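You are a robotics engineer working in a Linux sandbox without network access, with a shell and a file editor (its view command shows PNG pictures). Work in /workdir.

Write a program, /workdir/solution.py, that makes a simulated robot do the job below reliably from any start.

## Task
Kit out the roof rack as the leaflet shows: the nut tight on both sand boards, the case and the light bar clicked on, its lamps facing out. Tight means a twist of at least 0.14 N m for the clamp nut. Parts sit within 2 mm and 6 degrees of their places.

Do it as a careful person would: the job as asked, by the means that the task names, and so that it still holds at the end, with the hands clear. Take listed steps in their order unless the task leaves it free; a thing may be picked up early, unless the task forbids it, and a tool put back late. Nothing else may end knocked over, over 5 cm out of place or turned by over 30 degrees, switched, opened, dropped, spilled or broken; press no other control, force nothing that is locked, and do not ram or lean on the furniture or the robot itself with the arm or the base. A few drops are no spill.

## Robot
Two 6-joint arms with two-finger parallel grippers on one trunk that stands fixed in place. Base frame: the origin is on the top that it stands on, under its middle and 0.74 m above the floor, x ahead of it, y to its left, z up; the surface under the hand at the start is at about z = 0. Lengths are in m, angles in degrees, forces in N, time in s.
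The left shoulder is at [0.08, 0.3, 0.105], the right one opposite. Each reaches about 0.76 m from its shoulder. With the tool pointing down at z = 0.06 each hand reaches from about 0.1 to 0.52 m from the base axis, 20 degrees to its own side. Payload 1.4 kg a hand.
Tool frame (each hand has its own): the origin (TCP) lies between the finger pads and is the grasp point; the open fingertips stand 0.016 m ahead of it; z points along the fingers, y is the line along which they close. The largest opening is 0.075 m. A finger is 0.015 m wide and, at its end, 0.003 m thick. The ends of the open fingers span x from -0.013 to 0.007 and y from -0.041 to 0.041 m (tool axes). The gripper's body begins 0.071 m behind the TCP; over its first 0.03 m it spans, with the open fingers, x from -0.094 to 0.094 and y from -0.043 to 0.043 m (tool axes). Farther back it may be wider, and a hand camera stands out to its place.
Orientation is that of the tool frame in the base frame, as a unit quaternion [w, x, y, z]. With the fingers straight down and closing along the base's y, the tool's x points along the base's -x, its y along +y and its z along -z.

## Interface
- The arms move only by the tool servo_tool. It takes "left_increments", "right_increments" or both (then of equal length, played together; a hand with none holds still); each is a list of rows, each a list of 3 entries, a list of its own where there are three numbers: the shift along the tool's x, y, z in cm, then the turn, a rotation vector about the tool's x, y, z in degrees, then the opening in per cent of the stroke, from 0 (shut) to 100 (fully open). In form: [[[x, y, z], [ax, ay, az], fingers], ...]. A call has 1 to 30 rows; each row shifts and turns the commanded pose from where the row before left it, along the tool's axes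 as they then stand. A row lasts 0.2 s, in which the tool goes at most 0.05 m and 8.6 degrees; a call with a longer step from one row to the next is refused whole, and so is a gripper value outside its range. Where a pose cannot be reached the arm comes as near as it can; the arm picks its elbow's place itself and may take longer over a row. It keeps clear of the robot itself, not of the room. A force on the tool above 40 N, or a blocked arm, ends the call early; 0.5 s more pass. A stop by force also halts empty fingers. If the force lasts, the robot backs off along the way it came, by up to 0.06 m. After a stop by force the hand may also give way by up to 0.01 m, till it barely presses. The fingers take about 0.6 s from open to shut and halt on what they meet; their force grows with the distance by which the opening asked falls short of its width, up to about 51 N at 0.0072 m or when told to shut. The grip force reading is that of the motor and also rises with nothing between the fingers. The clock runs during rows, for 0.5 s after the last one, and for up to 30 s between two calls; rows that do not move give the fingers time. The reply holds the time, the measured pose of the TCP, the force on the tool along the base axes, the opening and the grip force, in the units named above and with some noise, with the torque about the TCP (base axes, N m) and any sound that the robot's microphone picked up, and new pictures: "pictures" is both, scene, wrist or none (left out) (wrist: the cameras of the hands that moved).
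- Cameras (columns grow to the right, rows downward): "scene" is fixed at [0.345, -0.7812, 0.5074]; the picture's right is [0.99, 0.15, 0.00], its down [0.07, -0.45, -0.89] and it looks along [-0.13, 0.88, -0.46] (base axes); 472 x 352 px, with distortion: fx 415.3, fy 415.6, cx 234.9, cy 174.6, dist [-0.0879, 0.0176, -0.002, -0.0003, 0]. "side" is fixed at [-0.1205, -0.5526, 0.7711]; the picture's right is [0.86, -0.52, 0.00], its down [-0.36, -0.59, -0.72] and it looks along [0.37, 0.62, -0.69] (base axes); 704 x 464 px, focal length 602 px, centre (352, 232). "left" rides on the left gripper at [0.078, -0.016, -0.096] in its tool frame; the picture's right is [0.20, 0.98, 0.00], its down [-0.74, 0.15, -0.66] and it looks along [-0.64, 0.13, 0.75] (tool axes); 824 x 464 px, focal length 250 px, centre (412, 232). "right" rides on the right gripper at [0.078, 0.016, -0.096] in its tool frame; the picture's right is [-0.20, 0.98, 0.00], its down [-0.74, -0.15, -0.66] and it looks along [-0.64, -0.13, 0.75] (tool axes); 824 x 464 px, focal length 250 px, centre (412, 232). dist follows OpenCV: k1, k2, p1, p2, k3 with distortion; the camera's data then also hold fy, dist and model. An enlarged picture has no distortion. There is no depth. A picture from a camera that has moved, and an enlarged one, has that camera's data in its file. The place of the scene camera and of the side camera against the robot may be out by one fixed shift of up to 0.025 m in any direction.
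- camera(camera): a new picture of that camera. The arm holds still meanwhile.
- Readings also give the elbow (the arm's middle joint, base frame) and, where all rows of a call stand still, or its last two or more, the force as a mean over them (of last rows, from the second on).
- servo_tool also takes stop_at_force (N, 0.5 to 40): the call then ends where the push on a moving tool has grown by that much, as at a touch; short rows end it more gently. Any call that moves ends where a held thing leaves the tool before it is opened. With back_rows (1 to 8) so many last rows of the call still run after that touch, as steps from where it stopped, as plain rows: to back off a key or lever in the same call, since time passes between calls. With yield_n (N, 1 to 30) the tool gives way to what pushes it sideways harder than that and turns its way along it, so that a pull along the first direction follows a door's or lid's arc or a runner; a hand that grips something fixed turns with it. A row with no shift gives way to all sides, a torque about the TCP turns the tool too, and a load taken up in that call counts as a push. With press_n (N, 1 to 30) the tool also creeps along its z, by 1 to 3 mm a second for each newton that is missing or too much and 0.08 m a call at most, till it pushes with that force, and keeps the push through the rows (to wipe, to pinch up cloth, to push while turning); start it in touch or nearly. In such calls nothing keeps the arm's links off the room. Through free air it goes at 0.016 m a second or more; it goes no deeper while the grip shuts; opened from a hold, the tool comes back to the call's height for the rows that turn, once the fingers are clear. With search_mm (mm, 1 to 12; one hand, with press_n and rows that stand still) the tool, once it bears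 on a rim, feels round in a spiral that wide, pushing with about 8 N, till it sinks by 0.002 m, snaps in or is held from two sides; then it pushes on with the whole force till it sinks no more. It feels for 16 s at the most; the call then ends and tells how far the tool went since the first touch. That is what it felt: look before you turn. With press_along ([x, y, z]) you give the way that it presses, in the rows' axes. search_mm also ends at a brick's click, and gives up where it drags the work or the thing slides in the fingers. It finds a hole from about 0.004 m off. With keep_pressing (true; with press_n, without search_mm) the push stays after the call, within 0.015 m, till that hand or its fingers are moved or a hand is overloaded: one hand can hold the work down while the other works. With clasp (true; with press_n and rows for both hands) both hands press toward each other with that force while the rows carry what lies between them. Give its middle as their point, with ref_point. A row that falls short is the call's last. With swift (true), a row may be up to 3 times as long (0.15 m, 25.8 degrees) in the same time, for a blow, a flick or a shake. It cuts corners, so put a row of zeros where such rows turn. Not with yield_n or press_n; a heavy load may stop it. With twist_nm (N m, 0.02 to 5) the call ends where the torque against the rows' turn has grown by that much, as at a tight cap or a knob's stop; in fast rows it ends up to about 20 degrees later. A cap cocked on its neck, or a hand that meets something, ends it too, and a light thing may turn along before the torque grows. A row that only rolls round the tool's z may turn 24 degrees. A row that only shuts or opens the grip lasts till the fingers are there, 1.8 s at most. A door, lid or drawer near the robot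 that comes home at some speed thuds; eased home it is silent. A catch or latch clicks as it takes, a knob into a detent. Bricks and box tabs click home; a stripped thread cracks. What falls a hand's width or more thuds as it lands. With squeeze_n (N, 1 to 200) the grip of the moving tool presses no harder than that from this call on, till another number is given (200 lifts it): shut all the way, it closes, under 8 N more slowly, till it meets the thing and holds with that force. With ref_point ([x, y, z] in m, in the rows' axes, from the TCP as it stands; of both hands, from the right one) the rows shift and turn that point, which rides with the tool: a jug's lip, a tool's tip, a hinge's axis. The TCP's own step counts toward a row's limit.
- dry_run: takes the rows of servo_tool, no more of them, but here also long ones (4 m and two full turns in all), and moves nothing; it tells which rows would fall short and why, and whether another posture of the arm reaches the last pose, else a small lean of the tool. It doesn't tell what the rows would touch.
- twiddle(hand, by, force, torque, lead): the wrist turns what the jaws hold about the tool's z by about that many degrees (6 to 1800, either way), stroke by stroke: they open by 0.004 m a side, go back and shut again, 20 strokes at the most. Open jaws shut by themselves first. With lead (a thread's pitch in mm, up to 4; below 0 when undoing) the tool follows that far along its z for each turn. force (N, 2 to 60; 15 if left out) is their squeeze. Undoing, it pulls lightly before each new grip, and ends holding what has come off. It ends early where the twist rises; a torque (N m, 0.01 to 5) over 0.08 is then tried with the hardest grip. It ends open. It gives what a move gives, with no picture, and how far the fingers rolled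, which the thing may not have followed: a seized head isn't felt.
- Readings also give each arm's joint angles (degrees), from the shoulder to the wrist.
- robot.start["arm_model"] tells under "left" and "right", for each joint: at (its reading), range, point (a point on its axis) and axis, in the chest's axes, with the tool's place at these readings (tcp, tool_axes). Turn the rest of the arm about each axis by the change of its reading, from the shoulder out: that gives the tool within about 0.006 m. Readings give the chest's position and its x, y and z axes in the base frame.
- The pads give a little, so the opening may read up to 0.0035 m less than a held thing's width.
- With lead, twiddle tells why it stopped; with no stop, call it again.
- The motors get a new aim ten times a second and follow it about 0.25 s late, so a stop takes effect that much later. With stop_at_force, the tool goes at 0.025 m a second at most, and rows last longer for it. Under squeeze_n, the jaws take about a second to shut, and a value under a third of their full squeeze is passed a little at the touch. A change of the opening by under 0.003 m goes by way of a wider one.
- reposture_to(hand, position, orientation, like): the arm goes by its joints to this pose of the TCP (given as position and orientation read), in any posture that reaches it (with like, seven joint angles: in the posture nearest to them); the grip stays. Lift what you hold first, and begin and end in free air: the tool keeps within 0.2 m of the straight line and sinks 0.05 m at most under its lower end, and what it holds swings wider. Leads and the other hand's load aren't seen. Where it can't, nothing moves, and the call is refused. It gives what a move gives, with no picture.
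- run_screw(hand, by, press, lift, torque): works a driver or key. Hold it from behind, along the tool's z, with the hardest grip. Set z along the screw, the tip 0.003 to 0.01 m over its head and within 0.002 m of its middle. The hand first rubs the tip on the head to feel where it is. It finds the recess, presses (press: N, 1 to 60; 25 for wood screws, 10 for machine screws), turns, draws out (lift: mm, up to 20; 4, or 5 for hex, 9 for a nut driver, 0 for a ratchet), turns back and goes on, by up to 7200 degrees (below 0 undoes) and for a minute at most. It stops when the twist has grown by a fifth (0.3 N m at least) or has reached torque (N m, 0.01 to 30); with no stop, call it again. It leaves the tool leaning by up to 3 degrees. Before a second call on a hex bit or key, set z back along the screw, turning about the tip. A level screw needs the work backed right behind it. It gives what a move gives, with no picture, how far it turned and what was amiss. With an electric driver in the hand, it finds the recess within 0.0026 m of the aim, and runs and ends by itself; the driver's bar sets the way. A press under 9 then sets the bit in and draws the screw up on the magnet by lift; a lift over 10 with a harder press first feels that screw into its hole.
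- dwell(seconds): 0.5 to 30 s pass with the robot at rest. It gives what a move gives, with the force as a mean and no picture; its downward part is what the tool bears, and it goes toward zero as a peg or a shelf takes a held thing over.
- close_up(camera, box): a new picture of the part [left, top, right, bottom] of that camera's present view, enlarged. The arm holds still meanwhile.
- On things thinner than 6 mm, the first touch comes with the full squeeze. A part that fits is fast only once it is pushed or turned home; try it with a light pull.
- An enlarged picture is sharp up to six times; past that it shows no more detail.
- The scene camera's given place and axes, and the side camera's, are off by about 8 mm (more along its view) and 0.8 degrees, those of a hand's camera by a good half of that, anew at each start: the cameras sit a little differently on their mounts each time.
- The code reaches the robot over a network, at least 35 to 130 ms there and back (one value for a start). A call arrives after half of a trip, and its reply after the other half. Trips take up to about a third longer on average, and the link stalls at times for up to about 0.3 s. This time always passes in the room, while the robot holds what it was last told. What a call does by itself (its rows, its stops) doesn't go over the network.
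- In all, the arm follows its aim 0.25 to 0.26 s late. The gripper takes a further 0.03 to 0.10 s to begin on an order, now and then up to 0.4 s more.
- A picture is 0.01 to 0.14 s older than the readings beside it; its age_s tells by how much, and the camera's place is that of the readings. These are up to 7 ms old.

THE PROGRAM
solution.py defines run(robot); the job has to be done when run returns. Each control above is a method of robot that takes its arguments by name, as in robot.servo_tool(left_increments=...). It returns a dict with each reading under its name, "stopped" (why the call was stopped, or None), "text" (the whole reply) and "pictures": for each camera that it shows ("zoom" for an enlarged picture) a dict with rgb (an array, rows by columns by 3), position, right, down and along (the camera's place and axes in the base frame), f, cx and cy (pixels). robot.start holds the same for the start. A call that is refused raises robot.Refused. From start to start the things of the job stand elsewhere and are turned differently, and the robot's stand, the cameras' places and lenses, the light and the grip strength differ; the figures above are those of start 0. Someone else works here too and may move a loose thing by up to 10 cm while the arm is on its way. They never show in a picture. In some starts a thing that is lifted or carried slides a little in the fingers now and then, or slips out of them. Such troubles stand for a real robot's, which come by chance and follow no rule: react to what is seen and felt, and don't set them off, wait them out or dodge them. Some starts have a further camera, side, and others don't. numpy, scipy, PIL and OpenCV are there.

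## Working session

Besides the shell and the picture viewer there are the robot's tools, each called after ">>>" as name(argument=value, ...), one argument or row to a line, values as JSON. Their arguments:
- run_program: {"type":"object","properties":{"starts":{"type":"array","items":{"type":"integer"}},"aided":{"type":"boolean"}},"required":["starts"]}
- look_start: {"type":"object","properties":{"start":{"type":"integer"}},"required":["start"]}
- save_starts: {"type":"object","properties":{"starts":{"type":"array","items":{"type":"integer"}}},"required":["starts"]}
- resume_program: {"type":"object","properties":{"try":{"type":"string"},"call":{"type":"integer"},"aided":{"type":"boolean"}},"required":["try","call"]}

Start 0 reads:
time: 0.0
left_position: [0.3964, 0.2949, 0.1134]
left_orientation: [-0.008, -0.001, 1.0, -0.004]
left_wrist_force: [0.8, -0.4, 0.2]
left_torque: [0.02, -0.04, 0.01]
left_width: 0.075
left_grasp_force: 0.0
left_joint angles: [0.5, 25.2, 0.0, 76.5, 79.2, 89.5, 0.7]
left_elbow: [0.192, 0.2985, 0.3426]
right_position: [0.3978, -0.2953, 0.1193]
right_orientation: [-0.014, -0.001, 1.0, 0.004]
right_wrist_force: [-0.5, -0.5, -0.1]
right_torque: [0.03, -0.06, -0.01]
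right_width: 0.0749
right_grasp_force: 0.0
right_joint angles: [0.5, 26.3, 0.0, 73.7, 81.6, 89.5, 0.4]
right_elbow: [0.1955, -0.2982, 0.343]
chest position: [-0.0001, 0.0001, 0.1051]
chest axes: [[1.0, 0.0, 0.0], [0.0, 1.0, 0.0], [0.0, 0.0, 1.0]]
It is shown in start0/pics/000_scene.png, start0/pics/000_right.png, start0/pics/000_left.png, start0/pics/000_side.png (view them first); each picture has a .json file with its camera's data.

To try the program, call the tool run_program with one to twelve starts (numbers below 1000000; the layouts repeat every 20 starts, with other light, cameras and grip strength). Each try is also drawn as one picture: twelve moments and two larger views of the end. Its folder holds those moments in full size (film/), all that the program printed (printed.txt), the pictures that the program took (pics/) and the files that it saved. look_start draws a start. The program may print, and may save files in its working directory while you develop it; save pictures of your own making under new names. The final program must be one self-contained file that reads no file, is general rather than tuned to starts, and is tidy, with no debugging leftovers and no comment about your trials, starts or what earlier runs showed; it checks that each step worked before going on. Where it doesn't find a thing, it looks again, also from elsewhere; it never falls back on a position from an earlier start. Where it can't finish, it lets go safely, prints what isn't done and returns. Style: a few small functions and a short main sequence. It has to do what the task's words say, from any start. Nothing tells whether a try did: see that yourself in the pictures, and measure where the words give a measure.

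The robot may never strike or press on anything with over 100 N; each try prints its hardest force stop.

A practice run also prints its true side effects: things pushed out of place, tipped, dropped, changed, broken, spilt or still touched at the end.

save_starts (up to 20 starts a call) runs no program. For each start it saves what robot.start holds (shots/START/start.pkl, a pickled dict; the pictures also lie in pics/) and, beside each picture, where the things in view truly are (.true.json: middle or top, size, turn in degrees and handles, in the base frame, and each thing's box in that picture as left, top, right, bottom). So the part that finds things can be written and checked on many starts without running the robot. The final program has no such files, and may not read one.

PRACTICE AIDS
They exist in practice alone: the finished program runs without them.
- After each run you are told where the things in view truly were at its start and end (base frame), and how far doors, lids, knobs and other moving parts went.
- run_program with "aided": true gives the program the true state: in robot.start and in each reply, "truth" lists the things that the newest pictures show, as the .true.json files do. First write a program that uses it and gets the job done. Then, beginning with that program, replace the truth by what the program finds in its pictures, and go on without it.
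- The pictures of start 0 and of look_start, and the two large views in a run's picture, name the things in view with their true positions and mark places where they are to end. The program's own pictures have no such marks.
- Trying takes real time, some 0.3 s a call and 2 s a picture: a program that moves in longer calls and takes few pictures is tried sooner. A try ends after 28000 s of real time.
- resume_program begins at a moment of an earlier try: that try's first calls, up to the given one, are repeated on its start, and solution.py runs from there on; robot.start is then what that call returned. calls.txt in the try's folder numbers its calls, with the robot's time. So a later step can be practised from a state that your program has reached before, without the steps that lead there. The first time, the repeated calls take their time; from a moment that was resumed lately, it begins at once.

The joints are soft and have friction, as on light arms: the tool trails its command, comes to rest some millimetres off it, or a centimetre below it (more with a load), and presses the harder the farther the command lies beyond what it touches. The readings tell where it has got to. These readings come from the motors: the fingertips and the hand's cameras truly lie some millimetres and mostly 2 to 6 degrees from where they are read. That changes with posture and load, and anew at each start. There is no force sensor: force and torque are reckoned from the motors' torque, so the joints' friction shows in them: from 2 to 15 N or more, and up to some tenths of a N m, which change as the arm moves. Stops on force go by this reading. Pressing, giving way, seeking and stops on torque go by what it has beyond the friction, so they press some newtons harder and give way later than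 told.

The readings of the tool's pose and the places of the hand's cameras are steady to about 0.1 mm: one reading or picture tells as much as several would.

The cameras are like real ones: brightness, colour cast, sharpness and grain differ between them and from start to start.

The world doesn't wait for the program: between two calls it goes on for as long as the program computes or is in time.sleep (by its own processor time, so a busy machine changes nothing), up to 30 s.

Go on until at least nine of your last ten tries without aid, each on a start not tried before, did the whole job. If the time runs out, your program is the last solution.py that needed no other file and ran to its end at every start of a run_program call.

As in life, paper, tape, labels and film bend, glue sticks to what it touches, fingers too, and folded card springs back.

```bash
cd /workdir; ls -laR . | head -50; cat start0/pics/*.json; nproc; python3 -c "import cv2, scipy, numpy; print(cv2.__version__, scipy.__version__, numpy.__version__)"
```

```text
.:
total 16
drwxr-xr-x  4 agent agent 4096 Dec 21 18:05 .
drwxr-xr-x 22 root  root  4096 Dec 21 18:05 ..
drwxr-xr-x  2 agent agent 4096 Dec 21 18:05 pics
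drwxr-xr-x  3 agent agent 4096 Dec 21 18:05 start0

./pics:
total 8
drwxr-xr-x 2 agent agent 4096 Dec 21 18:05 .
drwxr-xr-x 4 agent agent 4096 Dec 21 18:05 ..

./start0:
total 12
drwxr-xr-x 3 agent agent 4096 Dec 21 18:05 .
drwxr-xr-x 4 agent agent 4096 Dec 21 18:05 ..
drwxr-xr-x 2 agent agent 4096 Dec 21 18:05 pics

./start0/pics:
total 1772
drwxr-xr-x 2 agent agent   4096 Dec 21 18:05 .
drwxr-xr-x 3 agent agent   4096 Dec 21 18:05 ..
-rw-r--r-- 1 agent agent    198 Jan  1  1970 000_left.json
-rw-r--r-- 1 agent agent 562710 Jan  1  1970 000_left.png
-rw-r--r-- 1 agent agent    200 Jan  1  1970 000_right.json
-rw-r--r-- 1 agent agent 452482 Jan  1  1970 000_right.png
-rw-r--r-- 1 agent agent    276 Jan  1  1970 000_scene.json
-rw-r--r-- 1 agent agent 239395 Jan  1  1970 000_scene.png
-rw-r--r-- 1 agent agent    198 Jan  1  1970 000_side.json
-rw-r--r-- 1 agent agent 526185 Jan  1  1970 000_side.png
{"position": [0.3208, 0.2792, 0.2113], "right": [-0.2058, 0.9786, -0.0053], "down": [0.7483, 0.1609, 0.6436], "along": [0.6306, 0.1284, -0.7654], "f": 250.3, "cx": 412.0, "cy": 232.0, "age_s": 0.13}{"position": [0.3225, -0.2808, 0.2178], "right": [0.2009, 0.9796, 0.0036], "down": [0.7566, -0.1575, 0.6347], "along": [0.6222, -0.1248, -0.7728], "f": 250.3, "cx": 412.0, "cy": 232.0, "age_s": 0.127}{"position": [0.345, -0.7812, 0.5074], "right": [0.9892, 0.1463, 0.0], "down": [0.0667, -0.4508, -0.8902], "along": [-0.1303, 0.8806, -0.4557], "f": 415.3, "cx": 234.9, "cy": 174.6, "fy": 415.6, "dist": [-0.0879, 0.0176, -0.002, -0.0003, 0], "model": "radial", "age_s": 0.129}{"position": [-0.1205, -0.5526, 0.7711], "right": [0.8562, -0.5167, 0.0], "down": [-0.3586, -0.5942, -0.7199], "along": [0.372, 0.6164, -0.694], "f": 602.0, "cx": 352.0, "cy": 232.0, "age_s": 0.122}2
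4.12.0 1.16.1 2.3.5
```

View /workdir/start0/pics/000_scene.png

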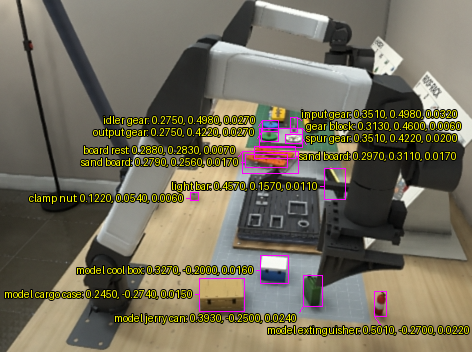

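View /workdir/start0/pics/000_right.png

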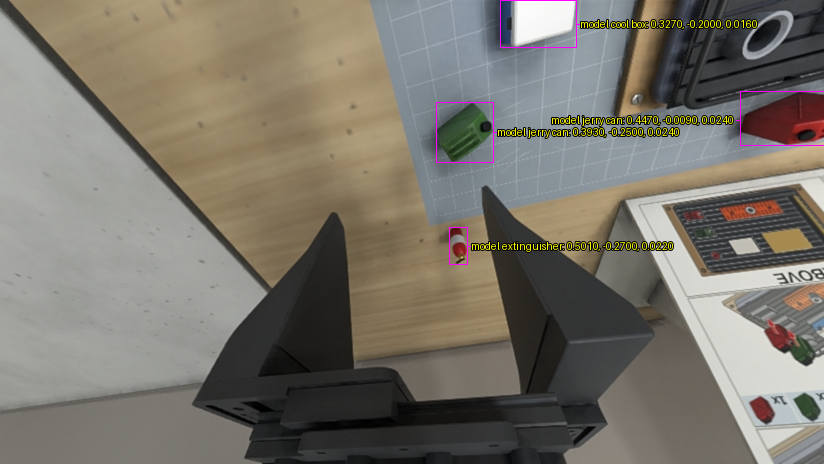

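View /workdir/start0/pics/000_left.png

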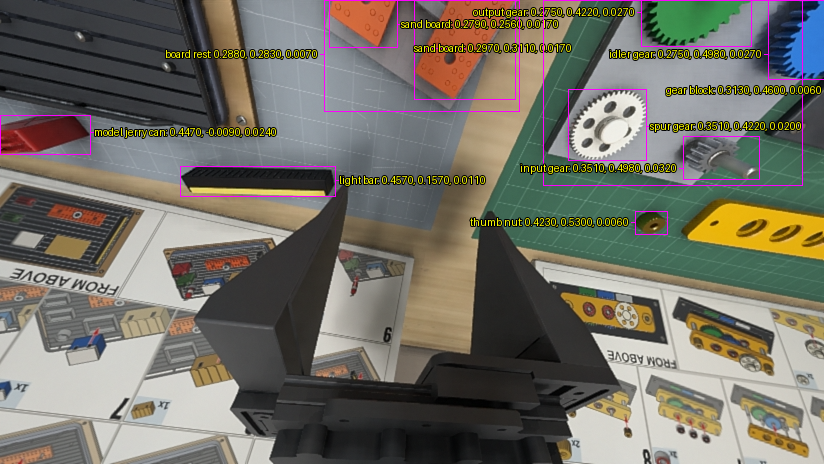

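View /workdir/start0/pics/000_side.png

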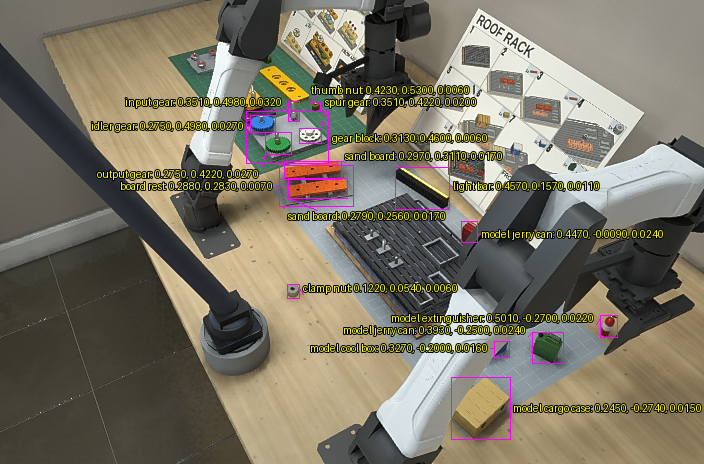

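>>> save_starts(
  starts=[0,1,2,3,4,5,6,7,8,9,10,11,12,13,14,15,16,17,18,19],
)

```text
shots/0: start.pkl, pics/000_scene.true.json, pics/000_right.true.json, pics/000_left.true.json, pics/000_side.true.json
shots/1: start.pkl, pics/000_scene.true.json, pics/000_right.true.json, pics/000_left.true.json, pics/000_side.true.json
shots/2: start.pkl, pics/000_scene.true.json, pics/000_right.true.json, pics/000_left.true.json, pics/000_side.true.json
shots/3: start.pkl, pics/000_scene.true.json, pics/000_right.true.json, pics/000_left.true.json, pics/000_side.true.json
shots/4: start.pkl, pics/000_scene.true.json, pics/000_right.true.json, pics/000_left.true.json, pics/000_side.true.json
shots/5: start.pkl, pics/000_scene.true.json, pics/000_right.true.json, pics/000_left.true.json, pics/000_side.true.json
shots/6: start.pkl, pics/000_scene.true.json, pics/000_right.true.json, pics/000_left.true.json, pics/000_side.true.json
shots/7: start.pkl, pics/000_scene.true.json, pics/000_right.true.json, pics/000_left.true.json, pics/000_side.true.json
shots/8: start.pkl, pics/000_scene.true.json, pics/000_right.true.json, pics/000_left.true.json, pics/000_side.true.json
shots/9: start.pkl, pics/000_scene.true.json, pics/000_right.true.json, pics/000_left.true.json, pics/000_side.true.json
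shots/10: start.pkl, pics/000_scene.true.json, pics/000_right.true.json, pics/000_left.true.json, pics/000_side.true.json
shots/11: start.pkl, pics/000_scene.true.json, pics/000_right.true.json, pics/000_left.true.json, pics/000_side.true.json
shots/12: start.pkl, pics/000_scene.true.json, pics/000_right.true.json, pics/000_left.true.json, pics/000_side.true.json
shots/13: start.pkl, pics/000_scene.true.json, pics/000_right.true.json, pics/000_left.true.json, pics/000_side.true.json
shots/14: start.pkl, pics/000_scene.true.json, pics/000_right.true.json, pics/000_left.true.json, pics/000_side.true.json
shots/15: start.pkl, pics/000_scene.true.json, pics/000_right.true.json, pics/000_left.true.json, pics/000_side.true.json
shots/16: start.pkl, pics/000_scene.true.json, pics/000_right.true.json, pics/000_left.true.json, pics/000_side.true.json
shots/17: start.pkl, pics/000_scene.true.json, pics/000_right.true.json, pics/000_left.true.json, pics/000_side.true.json
shots/18: start.pkl, pics/000_scene.true.json, pics/000_right.true.json, pics/000_left.true.json, pics/000_side.true.json
shots/19: start.pkl, pics/000_scene.true.json, pics/000_right.true.json, pics/000_left.true.json, pics/000_side.true.json
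```

>>> look_start(
  start=1,
)

```text
time: 0.0
left_position: [0.3957, 0.295, 0.1134]
left_orientation: [-0.011, 0.0, 1.0, -0.004]
left_wrist_force: [-0.2, -0.3, -0.8]
left_torque: [0.0, 0.01, -0.03]
left_width: 0.0751
left_grasp_force: 0.1
left_joint angles: [0.6, 25.3, 0.0, 76.4, 79.5, 89.5, 0.6]
left_elbow: [0.1939, 0.2975, 0.3454]
right_position: [0.398, -0.2952, 0.119]
right_orientation: [-0.013, 0.001, 1.0, 0.004]
right_wrist_force: [0.2, -0.2, -0.9]
right_torque: [0.03, 0.0, -0.02]
right_width: 0.0752
right_grasp_force: 0.1
right_joint angles: [0.5, 26.2, 0.0, 73.8, 81.4, 89.4, 0.5]
right_elbow: [0.1974, -0.3012, 0.342]
chest position: [0.0001, -0.0, 0.105]
chest axes: [[1.0, 0.0, 0.0], [0.0, 1.0, 0.0], [0.0, 0.0, 1.0]]
pictures: runs/002_start1/pics/000_scene.png, runs/002_start1/pics/000_right.png, runs/002_start1/pics/000_left.png, runs/002_start1/pics/000_side.png
```

```bash
cd /workdir; ls shots/0 shots/0/pics; cat shots/0/pics/000_side.true.json; echo; cat shots/0/pics/000_scene.true.json; python3 -c "
import pickle
s=pickle.load(open('shots/0/start.pkl','rb'))
for k,v in s.items():
    if k=='pictures':
        for c,p in v.items(): print(c,{a:(b.shape if a=='rgb' else b) for a,b in p.items()})
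    else: print(k,repr(v))
"
```

```text
shots/0:
pics
start.pkl

shots/0/pics:
000_left.json
000_left.png
000_left.true.json
000_right.json
000_right.png
000_right.true.json
000_scene.json
000_scene.png
000_scene.true.json
000_side.json
000_side.png
000_side.true.json
{"time_s": 0.0, "things": [{"name": "sand board", "centre": [0.297, 0.311, 0.017], "size": [0.112, 0.032, 0.006], "yaw": -18.0, "tilt": 0, "foot_top_z": [0.014, 0.02], "box": [284, 161, 341, 179]}, {"name": "sand board", "centre": [0.279, 0.256, 0.017], "size": [0.112, 0.032, 0.006], "yaw": -18.0, "tilt": 0, "foot_top_z": [0.014, 0.02], "box": [288, 178, 347, 198]}, {"name": "model jerry can", "centre": [0.447, -0.009, 0.024], "size": [0.036, 0.017, 0.047], "yaw": 104.0, "tilt": 0, "foot_top_z": [0.0, 0.047], "box": [461, 221, 477, 242]}, {"name": "model jerry can", "centre": [0.393, -0.25, 0.024], "size": [0.036, 0.017, 0.047], "yaw": -67.0, "tilt": 0, "foot_top_z": [0.0, 0.047], "box": [532, 332, 563, 363]}, {"name": "model extinguisher", "centre": [0.501, -0.27, 0.022], "size": [0.014, 0.014, 0.044], "yaw": -62.0, "tilt": 0, "foot_top_z": [0.0, 0.044], "box": [600, 315, 617, 337]}, {"name": "model cool box", "centre": [0.327, -0.2, 0.016], "size": [0.045, 0.033, 0.032], "yaw": -1.0, "tilt": 0, "foot_top_z": [0.0, 0.032], "box": [494, 341, 509, 357]}, {"name": "clamp nut", "centre": [0.122, 0.054, 0.006], "size": [0.02, 0.02, 0.012], "yaw": 157.0, "tilt": 0, "foot_top_z": [0.0, 0.012], "box": [287, 284, 299, 298]}, {"name": "model cargo case", "centre": [0.245, -0.274, 0.015], "size": [0.072, 0.046, 0.03], "yaw": -170.0, "tilt": 0, "foot_top_z": [0.0, 0.03], "box": [451, 377, 510, 439]}, {"name": "light bar", "centre": [0.457, 0.157, 0.011], "size": [0.016, 0.128, 0.021], "yaw": -169.0, "tilt": 0, "foot_top_z":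 [0.0, 0.021], "box": [395, 167, 449, 209]}, {"name": "board rest", "centre": [0.288, 0.283, 0.007], "size": [0.132, 0.1, 0.014], "yaw": -18.0, "tilt": 0, "foot_top_z": [0.0, 0.014], "box": [279, 165, 353, 206]}, {"name": "spur gear", "centre": [0.351, 0.422, 0.02], "size": [0.047, 0.047, 0.016], "yaw": -90.0, "tilt": 0, "foot_top_z": [0.012, 0.028], "box": [299, 128, 321, 143]}, {"name": "output gear", "centre": [0.275, 0.422, 0.027], "size": [0.053, 0.054, 0.042], "yaw": -90.0, "tilt": 0, "foot_top_z": [0.006, 0.048], "box": [265, 132, 291, 154]}, {"name": "gear block", "centre": [0.313, 0.46, 0.006], "size": [0.132, 0.132, 0.012], "yaw": -90.0, "tilt": 0, "foot_top_z": [0.0, 0.012], "box": [246, 111, 328, 163]}, {"name": "input gear", "centre": [0.351, 0.498, 0.032], "size": [0.024, 0.023, 0.052], "yaw": -90.0, "tilt": 0, "foot_top_z": [0.006, 0.058], "box": [288, 101, 299, 121]}, {"name": "idler gear", "centre": [0.275, 0.498, 0.027], "size": [0.053, 0.054, 0.042], "yaw": -90.0, "tilt": 0, "foot_top_z": [0.006, 0.048], "box": [250, 115, 275, 132]}, {"name": "thumb nut", "centre": [0.423, 0.53, 0.006], "size": [0.02, 0.02, 0.012], "yaw": -90.0, "tilt": 0, "foot_top_z": [0.0, 0.012], "box": [311, 102, 320, 111]}]}
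{"time_s": 0.0, "things": [{"name": "sand board", "centre": [0.297, 0.311, 0.017], "size": [0.112, 0.032, 0.006], "yaw": -18.0, "tilt": 0, "foot_top_z": [0.014, 0.02], "box": [254, 146, 295, 158]}, {"name": "sand board", "centre": [0.279, 0.256, 0.017], "size": [0.112, 0.032, 0.006], "yaw": -18.0, "tilt": 0, "foot_top_z": [0.014, 0.02], "box": [245, 154, 287, 167]}, {"name": "model jerry can", "centre": [0.447, -0.009, 0.024], "size": [0.036, 0.017, 0.047], "yaw": 104.0, "tilt": 0, "foot_top_z": [0.0, 0.047]}, {"name": "model jerry can", "centre": [0.393, -0.25, 0.024], "size": [0.036, 0.017, 0.047], "yaw": -67.0, "tilt": 0, "foot_top_z": [0.0, 0.047], "box": [303, 275, 322, 306]}, {"name": "model extinguisher", "centre": [0.501, -0.27, 0.022], "size": [0.014, 0.014, 0.044], "yaw": -62.0, "tilt": 0, "foot_top_z": [0.0, 0.044], "box": [374, 291, 386, 316]}, {"name": "model cool box", "centre": [0.327, -0.2, 0.016], "size": [0.045, 0.033, 0.032], "yaw": -1.0, "tilt": 0, "foot_top_z": [0.0, 0.032], "box": [260, 255, 288, 283]}, {"name": "clamp nut", "centre": [0.122, 0.054, 0.006], "size": [0.02, 0.02, 0.012], "yaw": 157.0, "tilt": 0, "foot_top_z": [0.0, 0.012], "box": [190, 192, 198, 200]}, {"name": "model cargo case", "centre": [0.245, -0.274, 0.015], "size": [0.072, 0.046, 0.03], "yaw": -170.0, "tilt": 0, "foot_top_z": [0.0, 0.03], "box": [199, 278, 244, 311]}, {"name": "light bar", "centre": [0.457, 0.157, 0.011], "size": [0.016, 0.128, 0.021], "yaw": -169.0, "tilt": 0, "foot_top_z": [0.0, 0.021], "box": [324, 168, 345, 199]}, {"name": "board rest", "centre": [0.288, 0.283, 0.007], "size": [0.132, 0.1, 0.014], "yaw": -18.0, "tilt": 0, "foot_top_z": [0.0, 0.014], "box": [242, 151, 298, 173]}, {"name": "spur gear", "centre": [0.351, 0.422, 0.02], "size": [0.047, 0.047, 0.016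], "yaw": -90.0, "tilt": 0, "foot_top_z": [0.012, 0.028], "box": [285, 134, 302, 143]}, {"name": "output gear", "centre": [0.275, 0.422, 0.027], "size": [0.053, 0.054, 0.042], "yaw": -90.0, "tilt": 0, "foot_top_z": [0.006, 0.048], "box": [261, 128, 278, 141]}, {"name": "gear block", "centre": [0.313, 0.46, 0.006], "size": [0.132, 0.132, 0.012], "yaw": -90.0, "tilt": 0, "foot_top_z": [0.0, 0.012], "box": [259, 128, 302, 147]}, {"name": "input gear", "centre": [0.351, 0.498, 0.032], "size": [0.024, 0.023, 0.052], "yaw": -90.0, "tilt": 0, "foot_top_z": [0.006, 0.058], "box": [290, 117, 297, 132]}, {"name": "idler gear", "centre": [0.275, 0.498, 0.027], "size": [0.053, 0.054, 0.042], "yaw": -90.0, "tilt": 0, "foot_top_z": [0.006, 0.048], "box": [262, 120, 278, 131]}, {"name": "thumb nut", "centre": [0.423, 0.53, 0.006], "size": [0.02, 0.02, 0.012], "yaw": -90.0, "tilt": 0, "foot_top_z": [0.0, 0.012]}]}stopped None
text 'time: 0.0\nleft_position: [0.3964, 0.2949, 0.1134]\nleft_orientation: [-0.008, -0.001, 1.0, -0.004]\nleft_wrist_force: [0.8, -0.4, 0.2]\nleft_torque: [0.02, -0.04, 0.01]\nleft_width: 0.075\nleft_grasp_force: 0.0\nleft_joint angles: [0.5, 25.2, 0.0, 76.5, 79.2, 89.5, 0.7]\nleft_elbow: [0.192, 0.2985, 0.3426]\nright_position: [0.3978, -0.2953, 0.1193]\nright_orientation: [-0.014, -0.001, 1.0, 0.004]\nright_wrist_force: [-0.5, -0.5, -0.1]\nright_torque: [0.03, -0.06, -0.01]\nright_width: 0.0749\nright_grasp_force: 0.0\nright_joint angles: [0.5, 26.3, 0.0, 73.7, 81.6, 89.5, 0.4]\nright_elbow: [0.1955, -0.2982, 0.343]\nchest position: [-0.0001, 0.0001, 0.1051]\nchest axes: [[1.0, 0.0, 0.0], [0.0, 1.0, 0.0], [0.0, 0.0, 1.0]]'
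time 0.0
left_position [0.3964, 0.2949, 0.1134]
left_orientation [-0.008, -0.001, 1.0, -0.004]
left_wrist_force [0.8, -0.4, 0.2]
left_torque [0.02, -0.04, 0.01]
left_width 0.075
left_grasp_force 0.0
left_joint angles [0.5, 25.2, 0.0, 76.5, 79.2, 89.5, 0.7]
left_elbow [0.192, 0.2985, 0.3426]
right_position [0.3978, -0.2953, 0.1193]
right_orientation [-0.014, -0.001, 1.0, 0.004]
right_wrist_force [-0.5, -0.5, -0.1]
right_torque [0.03, -0.06, -0.01]
right_width 0.0749
right_grasp_force 0.0
right_joint angles [0.5, 26.3, 0.0, 73.7, 81.6, 89.5, 0.4]
right_elbow [0.1955, -0.2982, 0.343]
chest position [-0.0001, 0.0001, 0.1051]
chest axes [[1.0, 0.0, 0.0], [0.0, 1.0, 0.0], [0.0, 0.0, 1.0]]
scene {'position': array([ 0.345 , -0.7812,  0.5074]), 'right': array([0.9892, 0.1463, 0.    ]), 'down': array([ 0.0667, -0.4508, -0.8902]), 'along': array([-0.1303,  0.8806, -0.4557]), 'f': 415.3, 'cx': 234.9, 'cy': 174.6, 'fy': 415.6, 'dist': array([-0.0879,  0.0176, -0.002 , -0.0003,  0.    ]), 'model': 'radial', 'age_s': 0.129, 'rgb': (352, 472, 3)}
right {'position': array([ 0.3225, -0.2808,  0.2178]), 'right': array([0.2009, 0.9796, 0.0036]), 'down': array([ 0.7566, -0.1575,  0.6347]), 'along': array([ 0.6222, -0.1248, -0.7728]), 'f': 250.3, 'cx': 412.0, 'cy': 232.0, 'age_s': 0.127, 'rgb': (464, 824, 3)}
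left {'position': array([0.3208, 0.2792, 0.2113]), 'right': array([-0.2058,  0.9786, -0.0053]), 'down': array([0.7483, 0.1609, 0.6436]), 'along': array([ 0.6306,  0.1284, -0.7654]), 'f': 250.3, 'cx': 412.0, 'cy': 232.0, 'age_s': 0.13, 'rgb': (464, 824, 3)}
side {'position': array([-0.1205, -0.5526,  0.7711]), 'right': array([ 0.8562, -0.5167,  0.    ]), 'down': array([-0.3586, -0.5942, -0.7199]), 'along': array([ 0.372 ,  0.6164, -0.694 ]), 'f': 602.0, 'cx': 352.0, 'cy': 232.0, 'age_s': 0.122, 'rgb': (464, 704, 3)}
arm_model {'left': {'at': [0.54, 25.21, 0.0, 76.51, 79.2, 89.47, 0.65], 'range': [[-148.0, 173.0], [-88.0, 118.0], [0.0, 0.0], [2.0, 175.0], [-88.0, 88.0], [2.0, 178.0], [-118.0, 118.0]], 'point': [[0.06, 0.3, -0.0409], [0.08, 0.2998, 0.0], [0.08, 0.2998, 0.0], [0.1924, 0.2987, 0.2389], [0.4445, 0.2964, 0.2478], [0.4828, 0.296, 0.1732], [0.4428, 0.2961, 0.1386]], 'axis': [[0.0, 0.0, -1.0], [0.0094, 1.0, 0.0], [0.0, 0.0, 0.0], [0.0094, 1.0, 0.0], [0.0094, 1.0, 0.0], [0.9998, -0.0094, -0.0161], [0.0162, 0.0091, 0.9998]], 'slides': [False, False, False, False, False, False, False], 'tcp': [0.3966, 0.2948, 0.0083], 'tool_axes': [[-0.9999, -0.002, 0.0162], [-0.0021, 1.0, -0.0091], [-0.0162, -0.0091, -0.9998]]}, 'right': {'at': [0.5, 26.31, 0.0, 73.69, 81.6, 89.47, 0.41], 'range': [[-148.0, 173.0], [-88.0, 118.0], [0.0, 0.0], [2.0, 175.0], [-88.0, 88.0], [2.0, 178.0], [-118.0, 118.0]], 'point': [[0.06, -0.3, -0.0409], [0.08, -0.2998, 0.0], [0.08, -0.2998, 0.0], [0.197, -0.2988, 0.2367], [0.4487, -0.2966, 0.2532], [0.4861, -0.2963, 0.1782], [0.4456, -0.2963, 0.144]], 'axis': [[0.0, 0.0, 1.0], [-0.0087, 1.0, 0.0], [0.0, 0.0, 0.0], [-0.0087, 1.0, 0.0], [-0.0087, 1.0, 0.0], [-0.9996, -0.0087, 0.028], [-0.028, 0.009, -0.9996]], 'slides': [False, False, False, False, False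, False, False], 'tcp': [0.398, -0.2952, 0.0143], 'tool_axes': [[-0.9996, -0.0015, 0.028], [-0.0012, 1.0, 0.009], [-0.028, 0.009, -0.9996]]}}
```

View /workdir/runs/002_start1/pics/000_side.png

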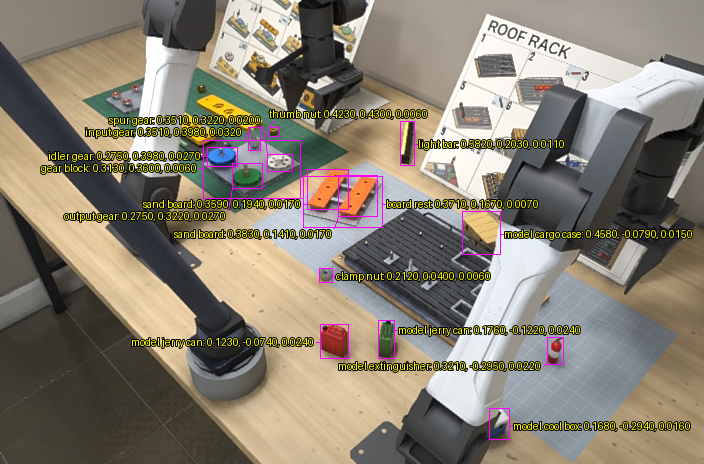

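```bash
cd /workdir; cat > tab.py <<'E'
import json,glob,pickle,numpy as np
from PIL import Image
for s in range(20):
    seen={}
    for f in glob.glob(f'shots/{s}/pics/*.true.json'):
        for t in json.load(open(f))['things']:
            seen[(t['name'],tuple(t['centre']))]=t
    st=pickle.load(open(f'shots/{s}/start.pkl','rb'))
    print('--',s,list(st['pictures']),st['left_position'],st['right_position'], st['chest position'])
    for (n,c),t in sorted(seen.items()):
        if any(k in n for k in ['gear','thumb','top plate']): continue
        print('   ',n,c,t['yaw'],t['size'] if s==0 or n in('model cargo case',) else '', t['tilt'] or '')
for cam in ['side','scene','left','right']:
    ims=[Image.open(f'shots/{s}/pics/000_{cam}.png') for s in range(20)]
    for k in range(2):
        w,h=ims[0].size
        sc=0.66 if cam!='scene' else 1
        W,H=int(w*sc),int(h*sc)
        M=Image.new('RGB',(W*3,H*4))
        for i,im in enumerate(ims[k*10:k*10+10]): M.paste(im.resize((W,H)),((i%3)*W,(i//3)*H))
        M.save(f'pics/m_{cam}{k}.png')
E
python3 tab.py
```

```text
-- 0 ['scene', 'right', 'left', 'side'] [0.3964, 0.2949, 0.1134] [0.3978, -0.2953, 0.1193] [-0.0001, 0.0001, 0.1051]
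    board rest (0.288, 0.283, 0.007) -18.0 [0.132, 0.1, 0.014] 
    clamp nut (0.122, 0.054, 0.006) 157.0 [0.02, 0.02, 0.012] 
    light bar (0.457, 0.157, 0.011) -169.0 [0.016, 0.128, 0.021] 
    model cargo case (0.245, -0.274, 0.015) -170.0 [0.072, 0.046, 0.03] 
    model cool box (0.327, -0.2, 0.016) -1.0 [0.045, 0.033, 0.032] 
    model extinguisher (0.501, -0.27, 0.022) -62.0 [0.014, 0.014, 0.044] 
    model jerry can (0.393, -0.25, 0.024) -67.0 [0.036, 0.017, 0.047] 
    model jerry can (0.447, -0.009, 0.024) 104.0 [0.036, 0.017, 0.047] 
    sand board (0.279, 0.256, 0.017) -18.0 [0.112, 0.032, 0.006] 
    sand board (0.297, 0.311, 0.017) -18.0 [0.112, 0.032, 0.006] 
-- 1 ['scene', 'right', 'left', 'side'] [0.3957, 0.295, 0.1134] [0.398, -0.2952, 0.119] [0.0001, -0.0, 0.105]
    board rest (0.371, 0.167, 0.007) 24.0  
    clamp nut (0.212, 0.04, 0.006) -69.0  
    light bar (0.582, 0.203, 0.011) -52.0  
    model cargo case (0.458, -0.079, 0.015) 71.0 [0.072, 0.046, 0.03] 
    model cool box (0.168, -0.294, 0.016) 161.0  
    model extinguisher (0.321, -0.295, 0.022) -17.0  
    model jerry can (0.123, -0.074, 0.024) -71.0  
    model jerry can (0.176, -0.122, 0.024) -145.0  
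    sand board (0.359, 0.194, 0.017) 24.0  
    sand board (0.383, 0.141, 0.017) 24.0  
-- 2 ['scene', 'right', 'left', 'side'] [0.3981, 0.2951, 0.1194] [0.3967, -0.2954, 0.1191] [-0.0001, -0.0001, 0.1051]
    board rest (0.258, 0.232, 0.007) -5.0  
    clamp nut (0.117, 0.151, 0.006) 61.0  
    light bar (0.372, 0.189, 0.011) -19.0  
    model cargo case (0.271, -0.287, 0.015) 95.0 [0.072, 0.046, 0.03] 
    model cool box (0.176, -0.214, 0.016) 94.0  
    model extinguisher (0.375, 0.007, 0.022) -66.0  
    model jerry can (-0.069, -0.139, 0.024) -109.0  
    model jerry can (0.095, -0.123, 0.024) -157.0  
    roof rack leaflet (0.52, -0.002, 0.133) -88.0  
    sand board (0.256, 0.204, 0.017) -5.0  
    sand board (0.26, 0.261, 0.017) -5.0  
-- 3 ['scene', 'right', 'left', 'side'] [0.3973, 0.2951, 0.1133] [0.3964, -0.2957, 0.1202] [-0.0, -0.0, 0.1051]
    board rest (0.263, 0.276, 0.007) 10.0  
    clamp nut (0.207, 0.103, 0.006) -26.0  
    light bar (0.436, 0.184, 0.011) -153.0  
    model cargo case (0.369, -0.217, 0.015) -170.0 [0.072, 0.046, 0.03] 
    model cool box (0.146, -0.241, 0.016) -107.0  
    model extinguisher (0.469, -0.271, 0.022) 74.0  
    model jerry can (0.142, -0.138, 0.024) -113.0  
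    model jerry can (0.252, -0.266, 0.024) -126.0  
    sand board (0.258, 0.304, 0.017) 10.0  
    sand board (0.268, 0.247, 0.017) 10.0  
-- 4 ['scene', 'right', 'left', 'side'] [0.3974, 0.2956, 0.1139] [0.3967, -0.2957, 0.1206] [0.0003, 0.0001, 0.1049]
    board rest (0.282, 0.261, 0.007) -19.0  
    clamp nut (0.132, 0.167, 0.006) -43.0  
    light bar (0.448, 0.176, 0.011) -161.0  
    model cargo case (0.407, -0.242, 0.015) 76.0 [0.072, 0.046, 0.03] 
    model cool box (0.148, -0.273, 0.016) -68.0  
    model extinguisher (0.468, -0.135, 0.022) 80.0  
    model jerry can (0.239, -0.319, 0.024) -129.0  
    model jerry can (0.283, -0.189, 0.024) 136.0  
    sand board (0.273, 0.234, 0.017) -19.0  
    sand board (0.292, 0.288, 0.017) -19.0  
-- 5 ['scene', 'right', 'left', 'side'] [0.3981, 0.295, 0.1118] [0.3965, -0.2953, 0.1189] [-0.0, 0.0003, 0.105]
    clamp nut (0.381, -0.078, 0.006) -12.0  
    light bar (0.427, 0.023, 0.011) -137.0  
    model cargo case (0.314, -0.499, 0.015) 6.0 [0.072, 0.046, 0.03] 
    model cool box (0.127, -0.455, 0.016) 50.0  
    model extinguisher (0.483, -0.269, 0.022) -101.0  
    model jerry can (0.216, -0.54, 0.024) -79.0  
    model jerry can (0.436, -0.468, 0.024) 13.0  
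    roof rack leaflet (0.618, -0.282, 0.133) -91.0  
    sand board (0.149, -0.098, 0.017) -24.0  
    sand board (0.172, -0.045, 0.017) -24.0  
-- 6 ['scene', 'right', 'left', 'side'] [0.3984, 0.2959, 0.1201] [0.396, -0.2958, 0.1205] [-0.0, 0.0, 0.1051]
    board rest (0.317, 0.243, 0.007) -10.0  
    clamp nut (0.435, 0.216, 0.006) 88.0  
    light bar (0.561, 0.266, 0.011) 93.0  
    model cargo case (0.341, -0.237, 0.015) -89.0 [0.072, 0.046, 0.03] 
    model cool box (0.435, -0.294, 0.016) 28.0  
    model extinguisher (0.234, -0.19, 0.022) -40.0  
    model jerry can (0.077, -0.114, 0.024) 79.0  
    model jerry can (0.423, -0.189, 0.024) -39.0  
    sand board (0.312, 0.214, 0.017) -10.0  
    sand board (0.322, 0.272, 0.017) -10.0  
-- 7 ['scene', 'right', 'left', 'side'] [0.3962, 0.2953, 0.1125] [0.397, -0.2954, 0.1191] [0.0001, 0.0, 0.1049]
    board rest (0.196, 0.143, 0.007) -12.0  
    clamp nut (0.159, 0.043, 0.006) -121.0  
    light bar (0.478, 0.266, 0.011) 145.0  
    model cargo case (0.354, -0.415, 0.015) 89.0 [0.072, 0.046, 0.03] 
    model cool box (0.317, -0.318, 0.016) -2.0  
    model extinguisher (0.149, -0.18, 0.022) -163.0  
    model jerry can (0.141, -0.077, 0.024) 109.0  
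    model jerry can (0.395, -0.291, 0.024) 94.0  
    sand board (0.19, 0.115, 0.017) -12.0  
    sand board (0.202, 0.172, 0.017) -12.0  
-- 8 ['scene', 'right', 'left', 'side'] [0.3978, 0.2955, 0.1264] [0.3972, -0.2957, 0.1202] [-0.0001, -0.0, 0.105]
    board rest (0.392, 0.185, 0.007) 3.0  
    clamp nut (0.13, -0.044, 0.006) 12.0  
    light bar (0.453, -0.018, 0.011) -7.0  
    model cargo case (0.13, -0.198, 0.015) -4.0 [0.072, 0.046, 0.03] 
    model cool box (0.372, -0.325, 0.016) -179.0  
    model extinguisher (0.24, -0.293, 0.022) -22.0  
    model jerry can (0.145, -0.27, 0.024) -85.0  
    model jerry can (0.402, -0.414, 0.024) 78.0  
    sand board (0.39, 0.214, 0.017) 3.0  
    sand board (0.394, 0.156, 0.017) 3.0  
-- 9 ['scene', 'right', 'left', 'side'] [0.3971, 0.2958, 0.1133] [0.3969, -0.2958, 0.1196] [0.0001, -0.0, 0.1049]
    board rest (0.28, 0.257, 0.007) 21.0  
    clamp nut (0.414, 0.2, 0.006) 20.0  
    light bar (0.517, 0.335, 0.011) -63.0  
    model cargo case (0.395, -0.224, 0.015) 10.0 [0.072, 0.046, 0.03] 
    model cool box (0.264, -0.295, 0.016) -100.0  
    model extinguisher (0.253, -0.185, 0.022) -127.0  
    model jerry can (0.141, -0.043, 0.024) -12.0  
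    model jerry can (0.404, -0.291, 0.024) -13.0  
    sand board (0.269, 0.284, 0.017) 21.0  
    sand board (0.29, 0.23, 0.017) 21.0  
-- 10 ['scene', 'right', 'left', 'side'] [0.3968, 0.2953, 0.1182] [0.3951, -0.2956, 0.1248] [-0.0001, 0.0001, 0.1051]
    board rest (0.221, 0.287, 0.007) -10.0  
    clamp nut (0.349, 0.285, 0.006) 167.0  
    light bar (0.43, 0.251, 0.011) -130.0  
    model cargo case (0.377, -0.198, 0.015) 118.0 [0.072, 0.046, 0.03] 
    model cool box (0.191, -0.039, 0.016) 163.0  
    model extinguisher (0.194, -0.139, 0.022) 175.0  
    model jerry can (0.357, -0.359, 0.024) -17.0  
    model jerry can (0.483, 0.044, 0.024) 116.0  
    sand board (0.216, 0.259, 0.017) -10.0  
    sand board (0.226, 0.316, 0.017) -10.0  
-- 11 ['scene', 'right', 'left', 'side'] [0.3969, 0.2949, 0.1258] [0.3982, -0.2962, 0.1268] [0.0001, 0.0, 0.1049]
    board rest (0.275, 0.154, 0.007) 0.0  
    clamp nut (0.183, 0.07, 0.006) -58.0  
    light bar (0.394, 0.144, 0.011) -174.0  
    model cargo case (0.423, -0.408, 0.015) 92.0 [0.072, 0.046, 0.03] 
    model cool box (0.181, -0.41, 0.016) -12.0  
    model extinguisher (0.185, -0.03, 0.022) -120.0  
    model jerry can (0.271, -0.29, 0.024) -74.0  
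    model jerry can (0.487, -0.332, 0.024) 53.0  
    sand board (0.274, 0.125, 0.017) 0.0  
    sand board (0.275, 0.183, 0.017) 0.0  
-- 12 ['scene', 'right', 'left', 'side'] [0.3967, 0.2948, 0.1128] [0.3979, -0.2954, 0.1194] [-0.0001, -0.0, 0.1051]
    board rest (0.244, 0.392, 0.007) -21.0  
    clamp nut (0.234, 0.275, 0.006) 57.0  
    light bar (0.465, 0.222, 0.011) 155.0  
    model cargo case (0.461, -0.121, 0.015) 1.0 [0.072, 0.046, 0.03] 
    model cool box (0.406, -0.27, 0.016) -158.0  
    model extinguisher (0.286, -0.202, 0.022) -175.0  
    model jerry can (0.06, -0.113, 0.024) 6.0  
    model jerry can (0.46, 0.063, 0.024) 150.0  
    roof rack leaflet (0.62, 0.146, 0.133) -91.0  
    sand board (0.234, 0.365, 0.017) -21.0  
    sand board (0.255, 0.419, 0.017) -21.0  
-- 13 ['scene', 'right', 'left', 'side'] [0.3964, 0.2957, 0.1126] [0.3971, -0.2956, 0.1192] [0.0, 0.0001, 0.105]
    board rest (0.296, 0.152, 0.007) 16.0  
    clamp nut (0.451, -0.115, 0.006) -148.0  
    light bar (0.464, 0.082, 0.011) 169.0  
    model cargo case (0.409, -0.305, 0.015) -84.0 [0.072, 0.046, 0.03] 
    model cool box (0.214, -0.311, 0.016) -108.0  
    model extinguisher (0.182, -0.211, 0.022) 130.0  
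    model jerry can (0.162, -0.158, 0.024) 168.0  
    model jerry can (0.393, -0.449, 0.024) -69.0  
    sand board (0.288, 0.18, 0.017) 16.0  
    sand board (0.304, 0.124, 0.017) 16.0  
-- 14 ['scene', 'right', 'left', 'side'] [0.3969, 0.2955, 0.1129] [0.3971, -0.2953, 0.1192] [0.0, 0.0001, 0.105]
    board rest (0.242, 0.291, 0.007) -27.0  
    clamp nut (0.171, 0.164, 0.006) -20.0  
    light bar (0.51, 0.211, 0.011) -94.0  
    model cargo case (0.136, -0.164, 0.015) -153.0 [0.072, 0.046, 0.03] 
    model cool box (0.133, -0.075, 0.016) -160.0  
    model extinguisher (0.417, 0.026, 0.022) 6.0  
    model jerry can (0.253, -0.322, 0.024) 153.0  
    model jerry can (0.342, -0.217, 0.024) 130.0  
    sand board (0.229, 0.266, 0.017) -27.0  
    sand board (0.255, 0.317, 0.017) -27.0  
-- 15 ['scene', 'right', 'left', 'side'] [0.3955, 0.2948, 0.113] [0.3963, -0.2952, 0.1196] [0.0001, 0.0, 0.105]
    board rest (0.257, 0.146, 0.007) 10.0  
    clamp nut (0.467, 0.097, 0.006) 173.0  
    light bar (0.198, 0.245, 0.011) -89.0  
    model cargo case (0.415, -0.348, 0.015) -19.0 [0.072, 0.046, 0.03] 
    model cool box (0.214, -0.287, 0.016) 114.0  
    model extinguisher (0.248, -0.37, 0.022) -143.0  
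    model jerry can (0.132, -0.068, 0.024) 53.0  
    model jerry can (0.202, -0.392, 0.024) 170.0  
    sand board (0.252, 0.175, 0.017) 10.0  
    sand board (0.263, 0.117, 0.017) 10.0  
-- 16 ['scene', 'right', 'left', 'side'] [0.395, 0.2948, 0.1168] [0.397, -0.2958, 0.1188] [0.0001, 0.0002, 0.1051]
    board rest (0.203, 0.127, 0.007) -6.0  
    clamp nut (0.424, 0.053, 0.006) 53.0  
    light bar (0.374, 0.1, 0.011) -93.0  
    model cargo case (0.168, -0.225, 0.015) -100.0 [0.072, 0.046, 0.03] 
    model cool box (0.168, -0.327, 0.016) 11.0  
    model extinguisher (0.303, -0.35, 0.022) 32.0  
    model jerry can (0.328, -0.483, 0.024) 30.0  
    model jerry can (0.435, -0.325, 0.024) -5.0  
    sand board (0.2, 0.098, 0.017) -6.0  
    sand board (0.206, 0.156, 0.017) -6.0  
-- 17 ['scene', 'right', 'left', 'side'] [0.398, 0.2951, 0.1077] [0.3967, -0.2956, 0.1188] [0.0, 0.0, 0.1051]
    board rest (0.222, 0.332, 0.007) 10.0  
    clamp nut (0.425, 0.371, 0.006) -37.0  
    light bar (0.562, 0.376, 0.011) 78.0  
    model cargo case (0.121, 0.088, 0.015) 141.0 [0.072, 0.046, 0.03] 
    model cool box (0.33, -0.148, 0.016) 12.0  
    model extinguisher (0.191, -0.212, 0.022) 119.0  
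    model jerry can (0.177, 0.008, 0.024) -57.0  
    model jerry can (0.236, -0.126, 0.024) 94.0  
    sand board (0.216, 0.361, 0.017) 10.0  
    sand board (0.227, 0.304, 0.017) 10.0  
-- 18 ['scene', 'right', 'left', 'side'] [0.3948, 0.2956, 0.118] [0.3928, -0.2956, 0.1246] [0.0001, -0.0001, 0.1052]
    board rest (0.234, 0.348, 0.007) -12.0  
    clamp nut (0.358, 0.35, 0.006) -113.0  
    light bar (0.513, 0.376, 0.011) 37.0  
    model cargo case (0.41, -0.149, 0.015) -45.0 [0.072, 0.046, 0.03] 
    model cool box (0.095, -0.017, 0.016) -50.0  
    model extinguisher (0.099, -0.179, 0.022) 115.0  
    model jerry can (0.425, -0.045, 0.024) -81.0  
    roof rack leaflet (0.568, 0.07, 0.133) -89.0  
    sand board (0.228, 0.32, 0.017) -12.0  
    sand board (0.24, 0.377, 0.017) -12.0  
-- 19 ['scene', 'right', 'left', 'side'] [0.3964, 0.2952, 0.1195] [0.3953, -0.2951, 0.1255] [-0.0001, 0.0001, 0.1049]
    clamp nut (0.486, -0.243, 0.006) 148.0  
    light bar (0.496, -0.009, 0.011) 179.0  
    model cargo case (0.374, -0.394, 0.015) 175.0 [0.072, 0.046, 0.03] 
    model cool box (0.112, -0.48, 0.016) 169.0  
    model extinguisher (0.433, -0.2, 0.022) -32.0  
    model jerry can (0.199, -0.088, 0.024) 44.0  
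    model jerry can (0.23, -0.468, 0.024) 161.0  
    sand board (0.385, 0.044, 0.017) -10.0  
    sand board (0.395, 0.101, 0.017) -10.0  
```

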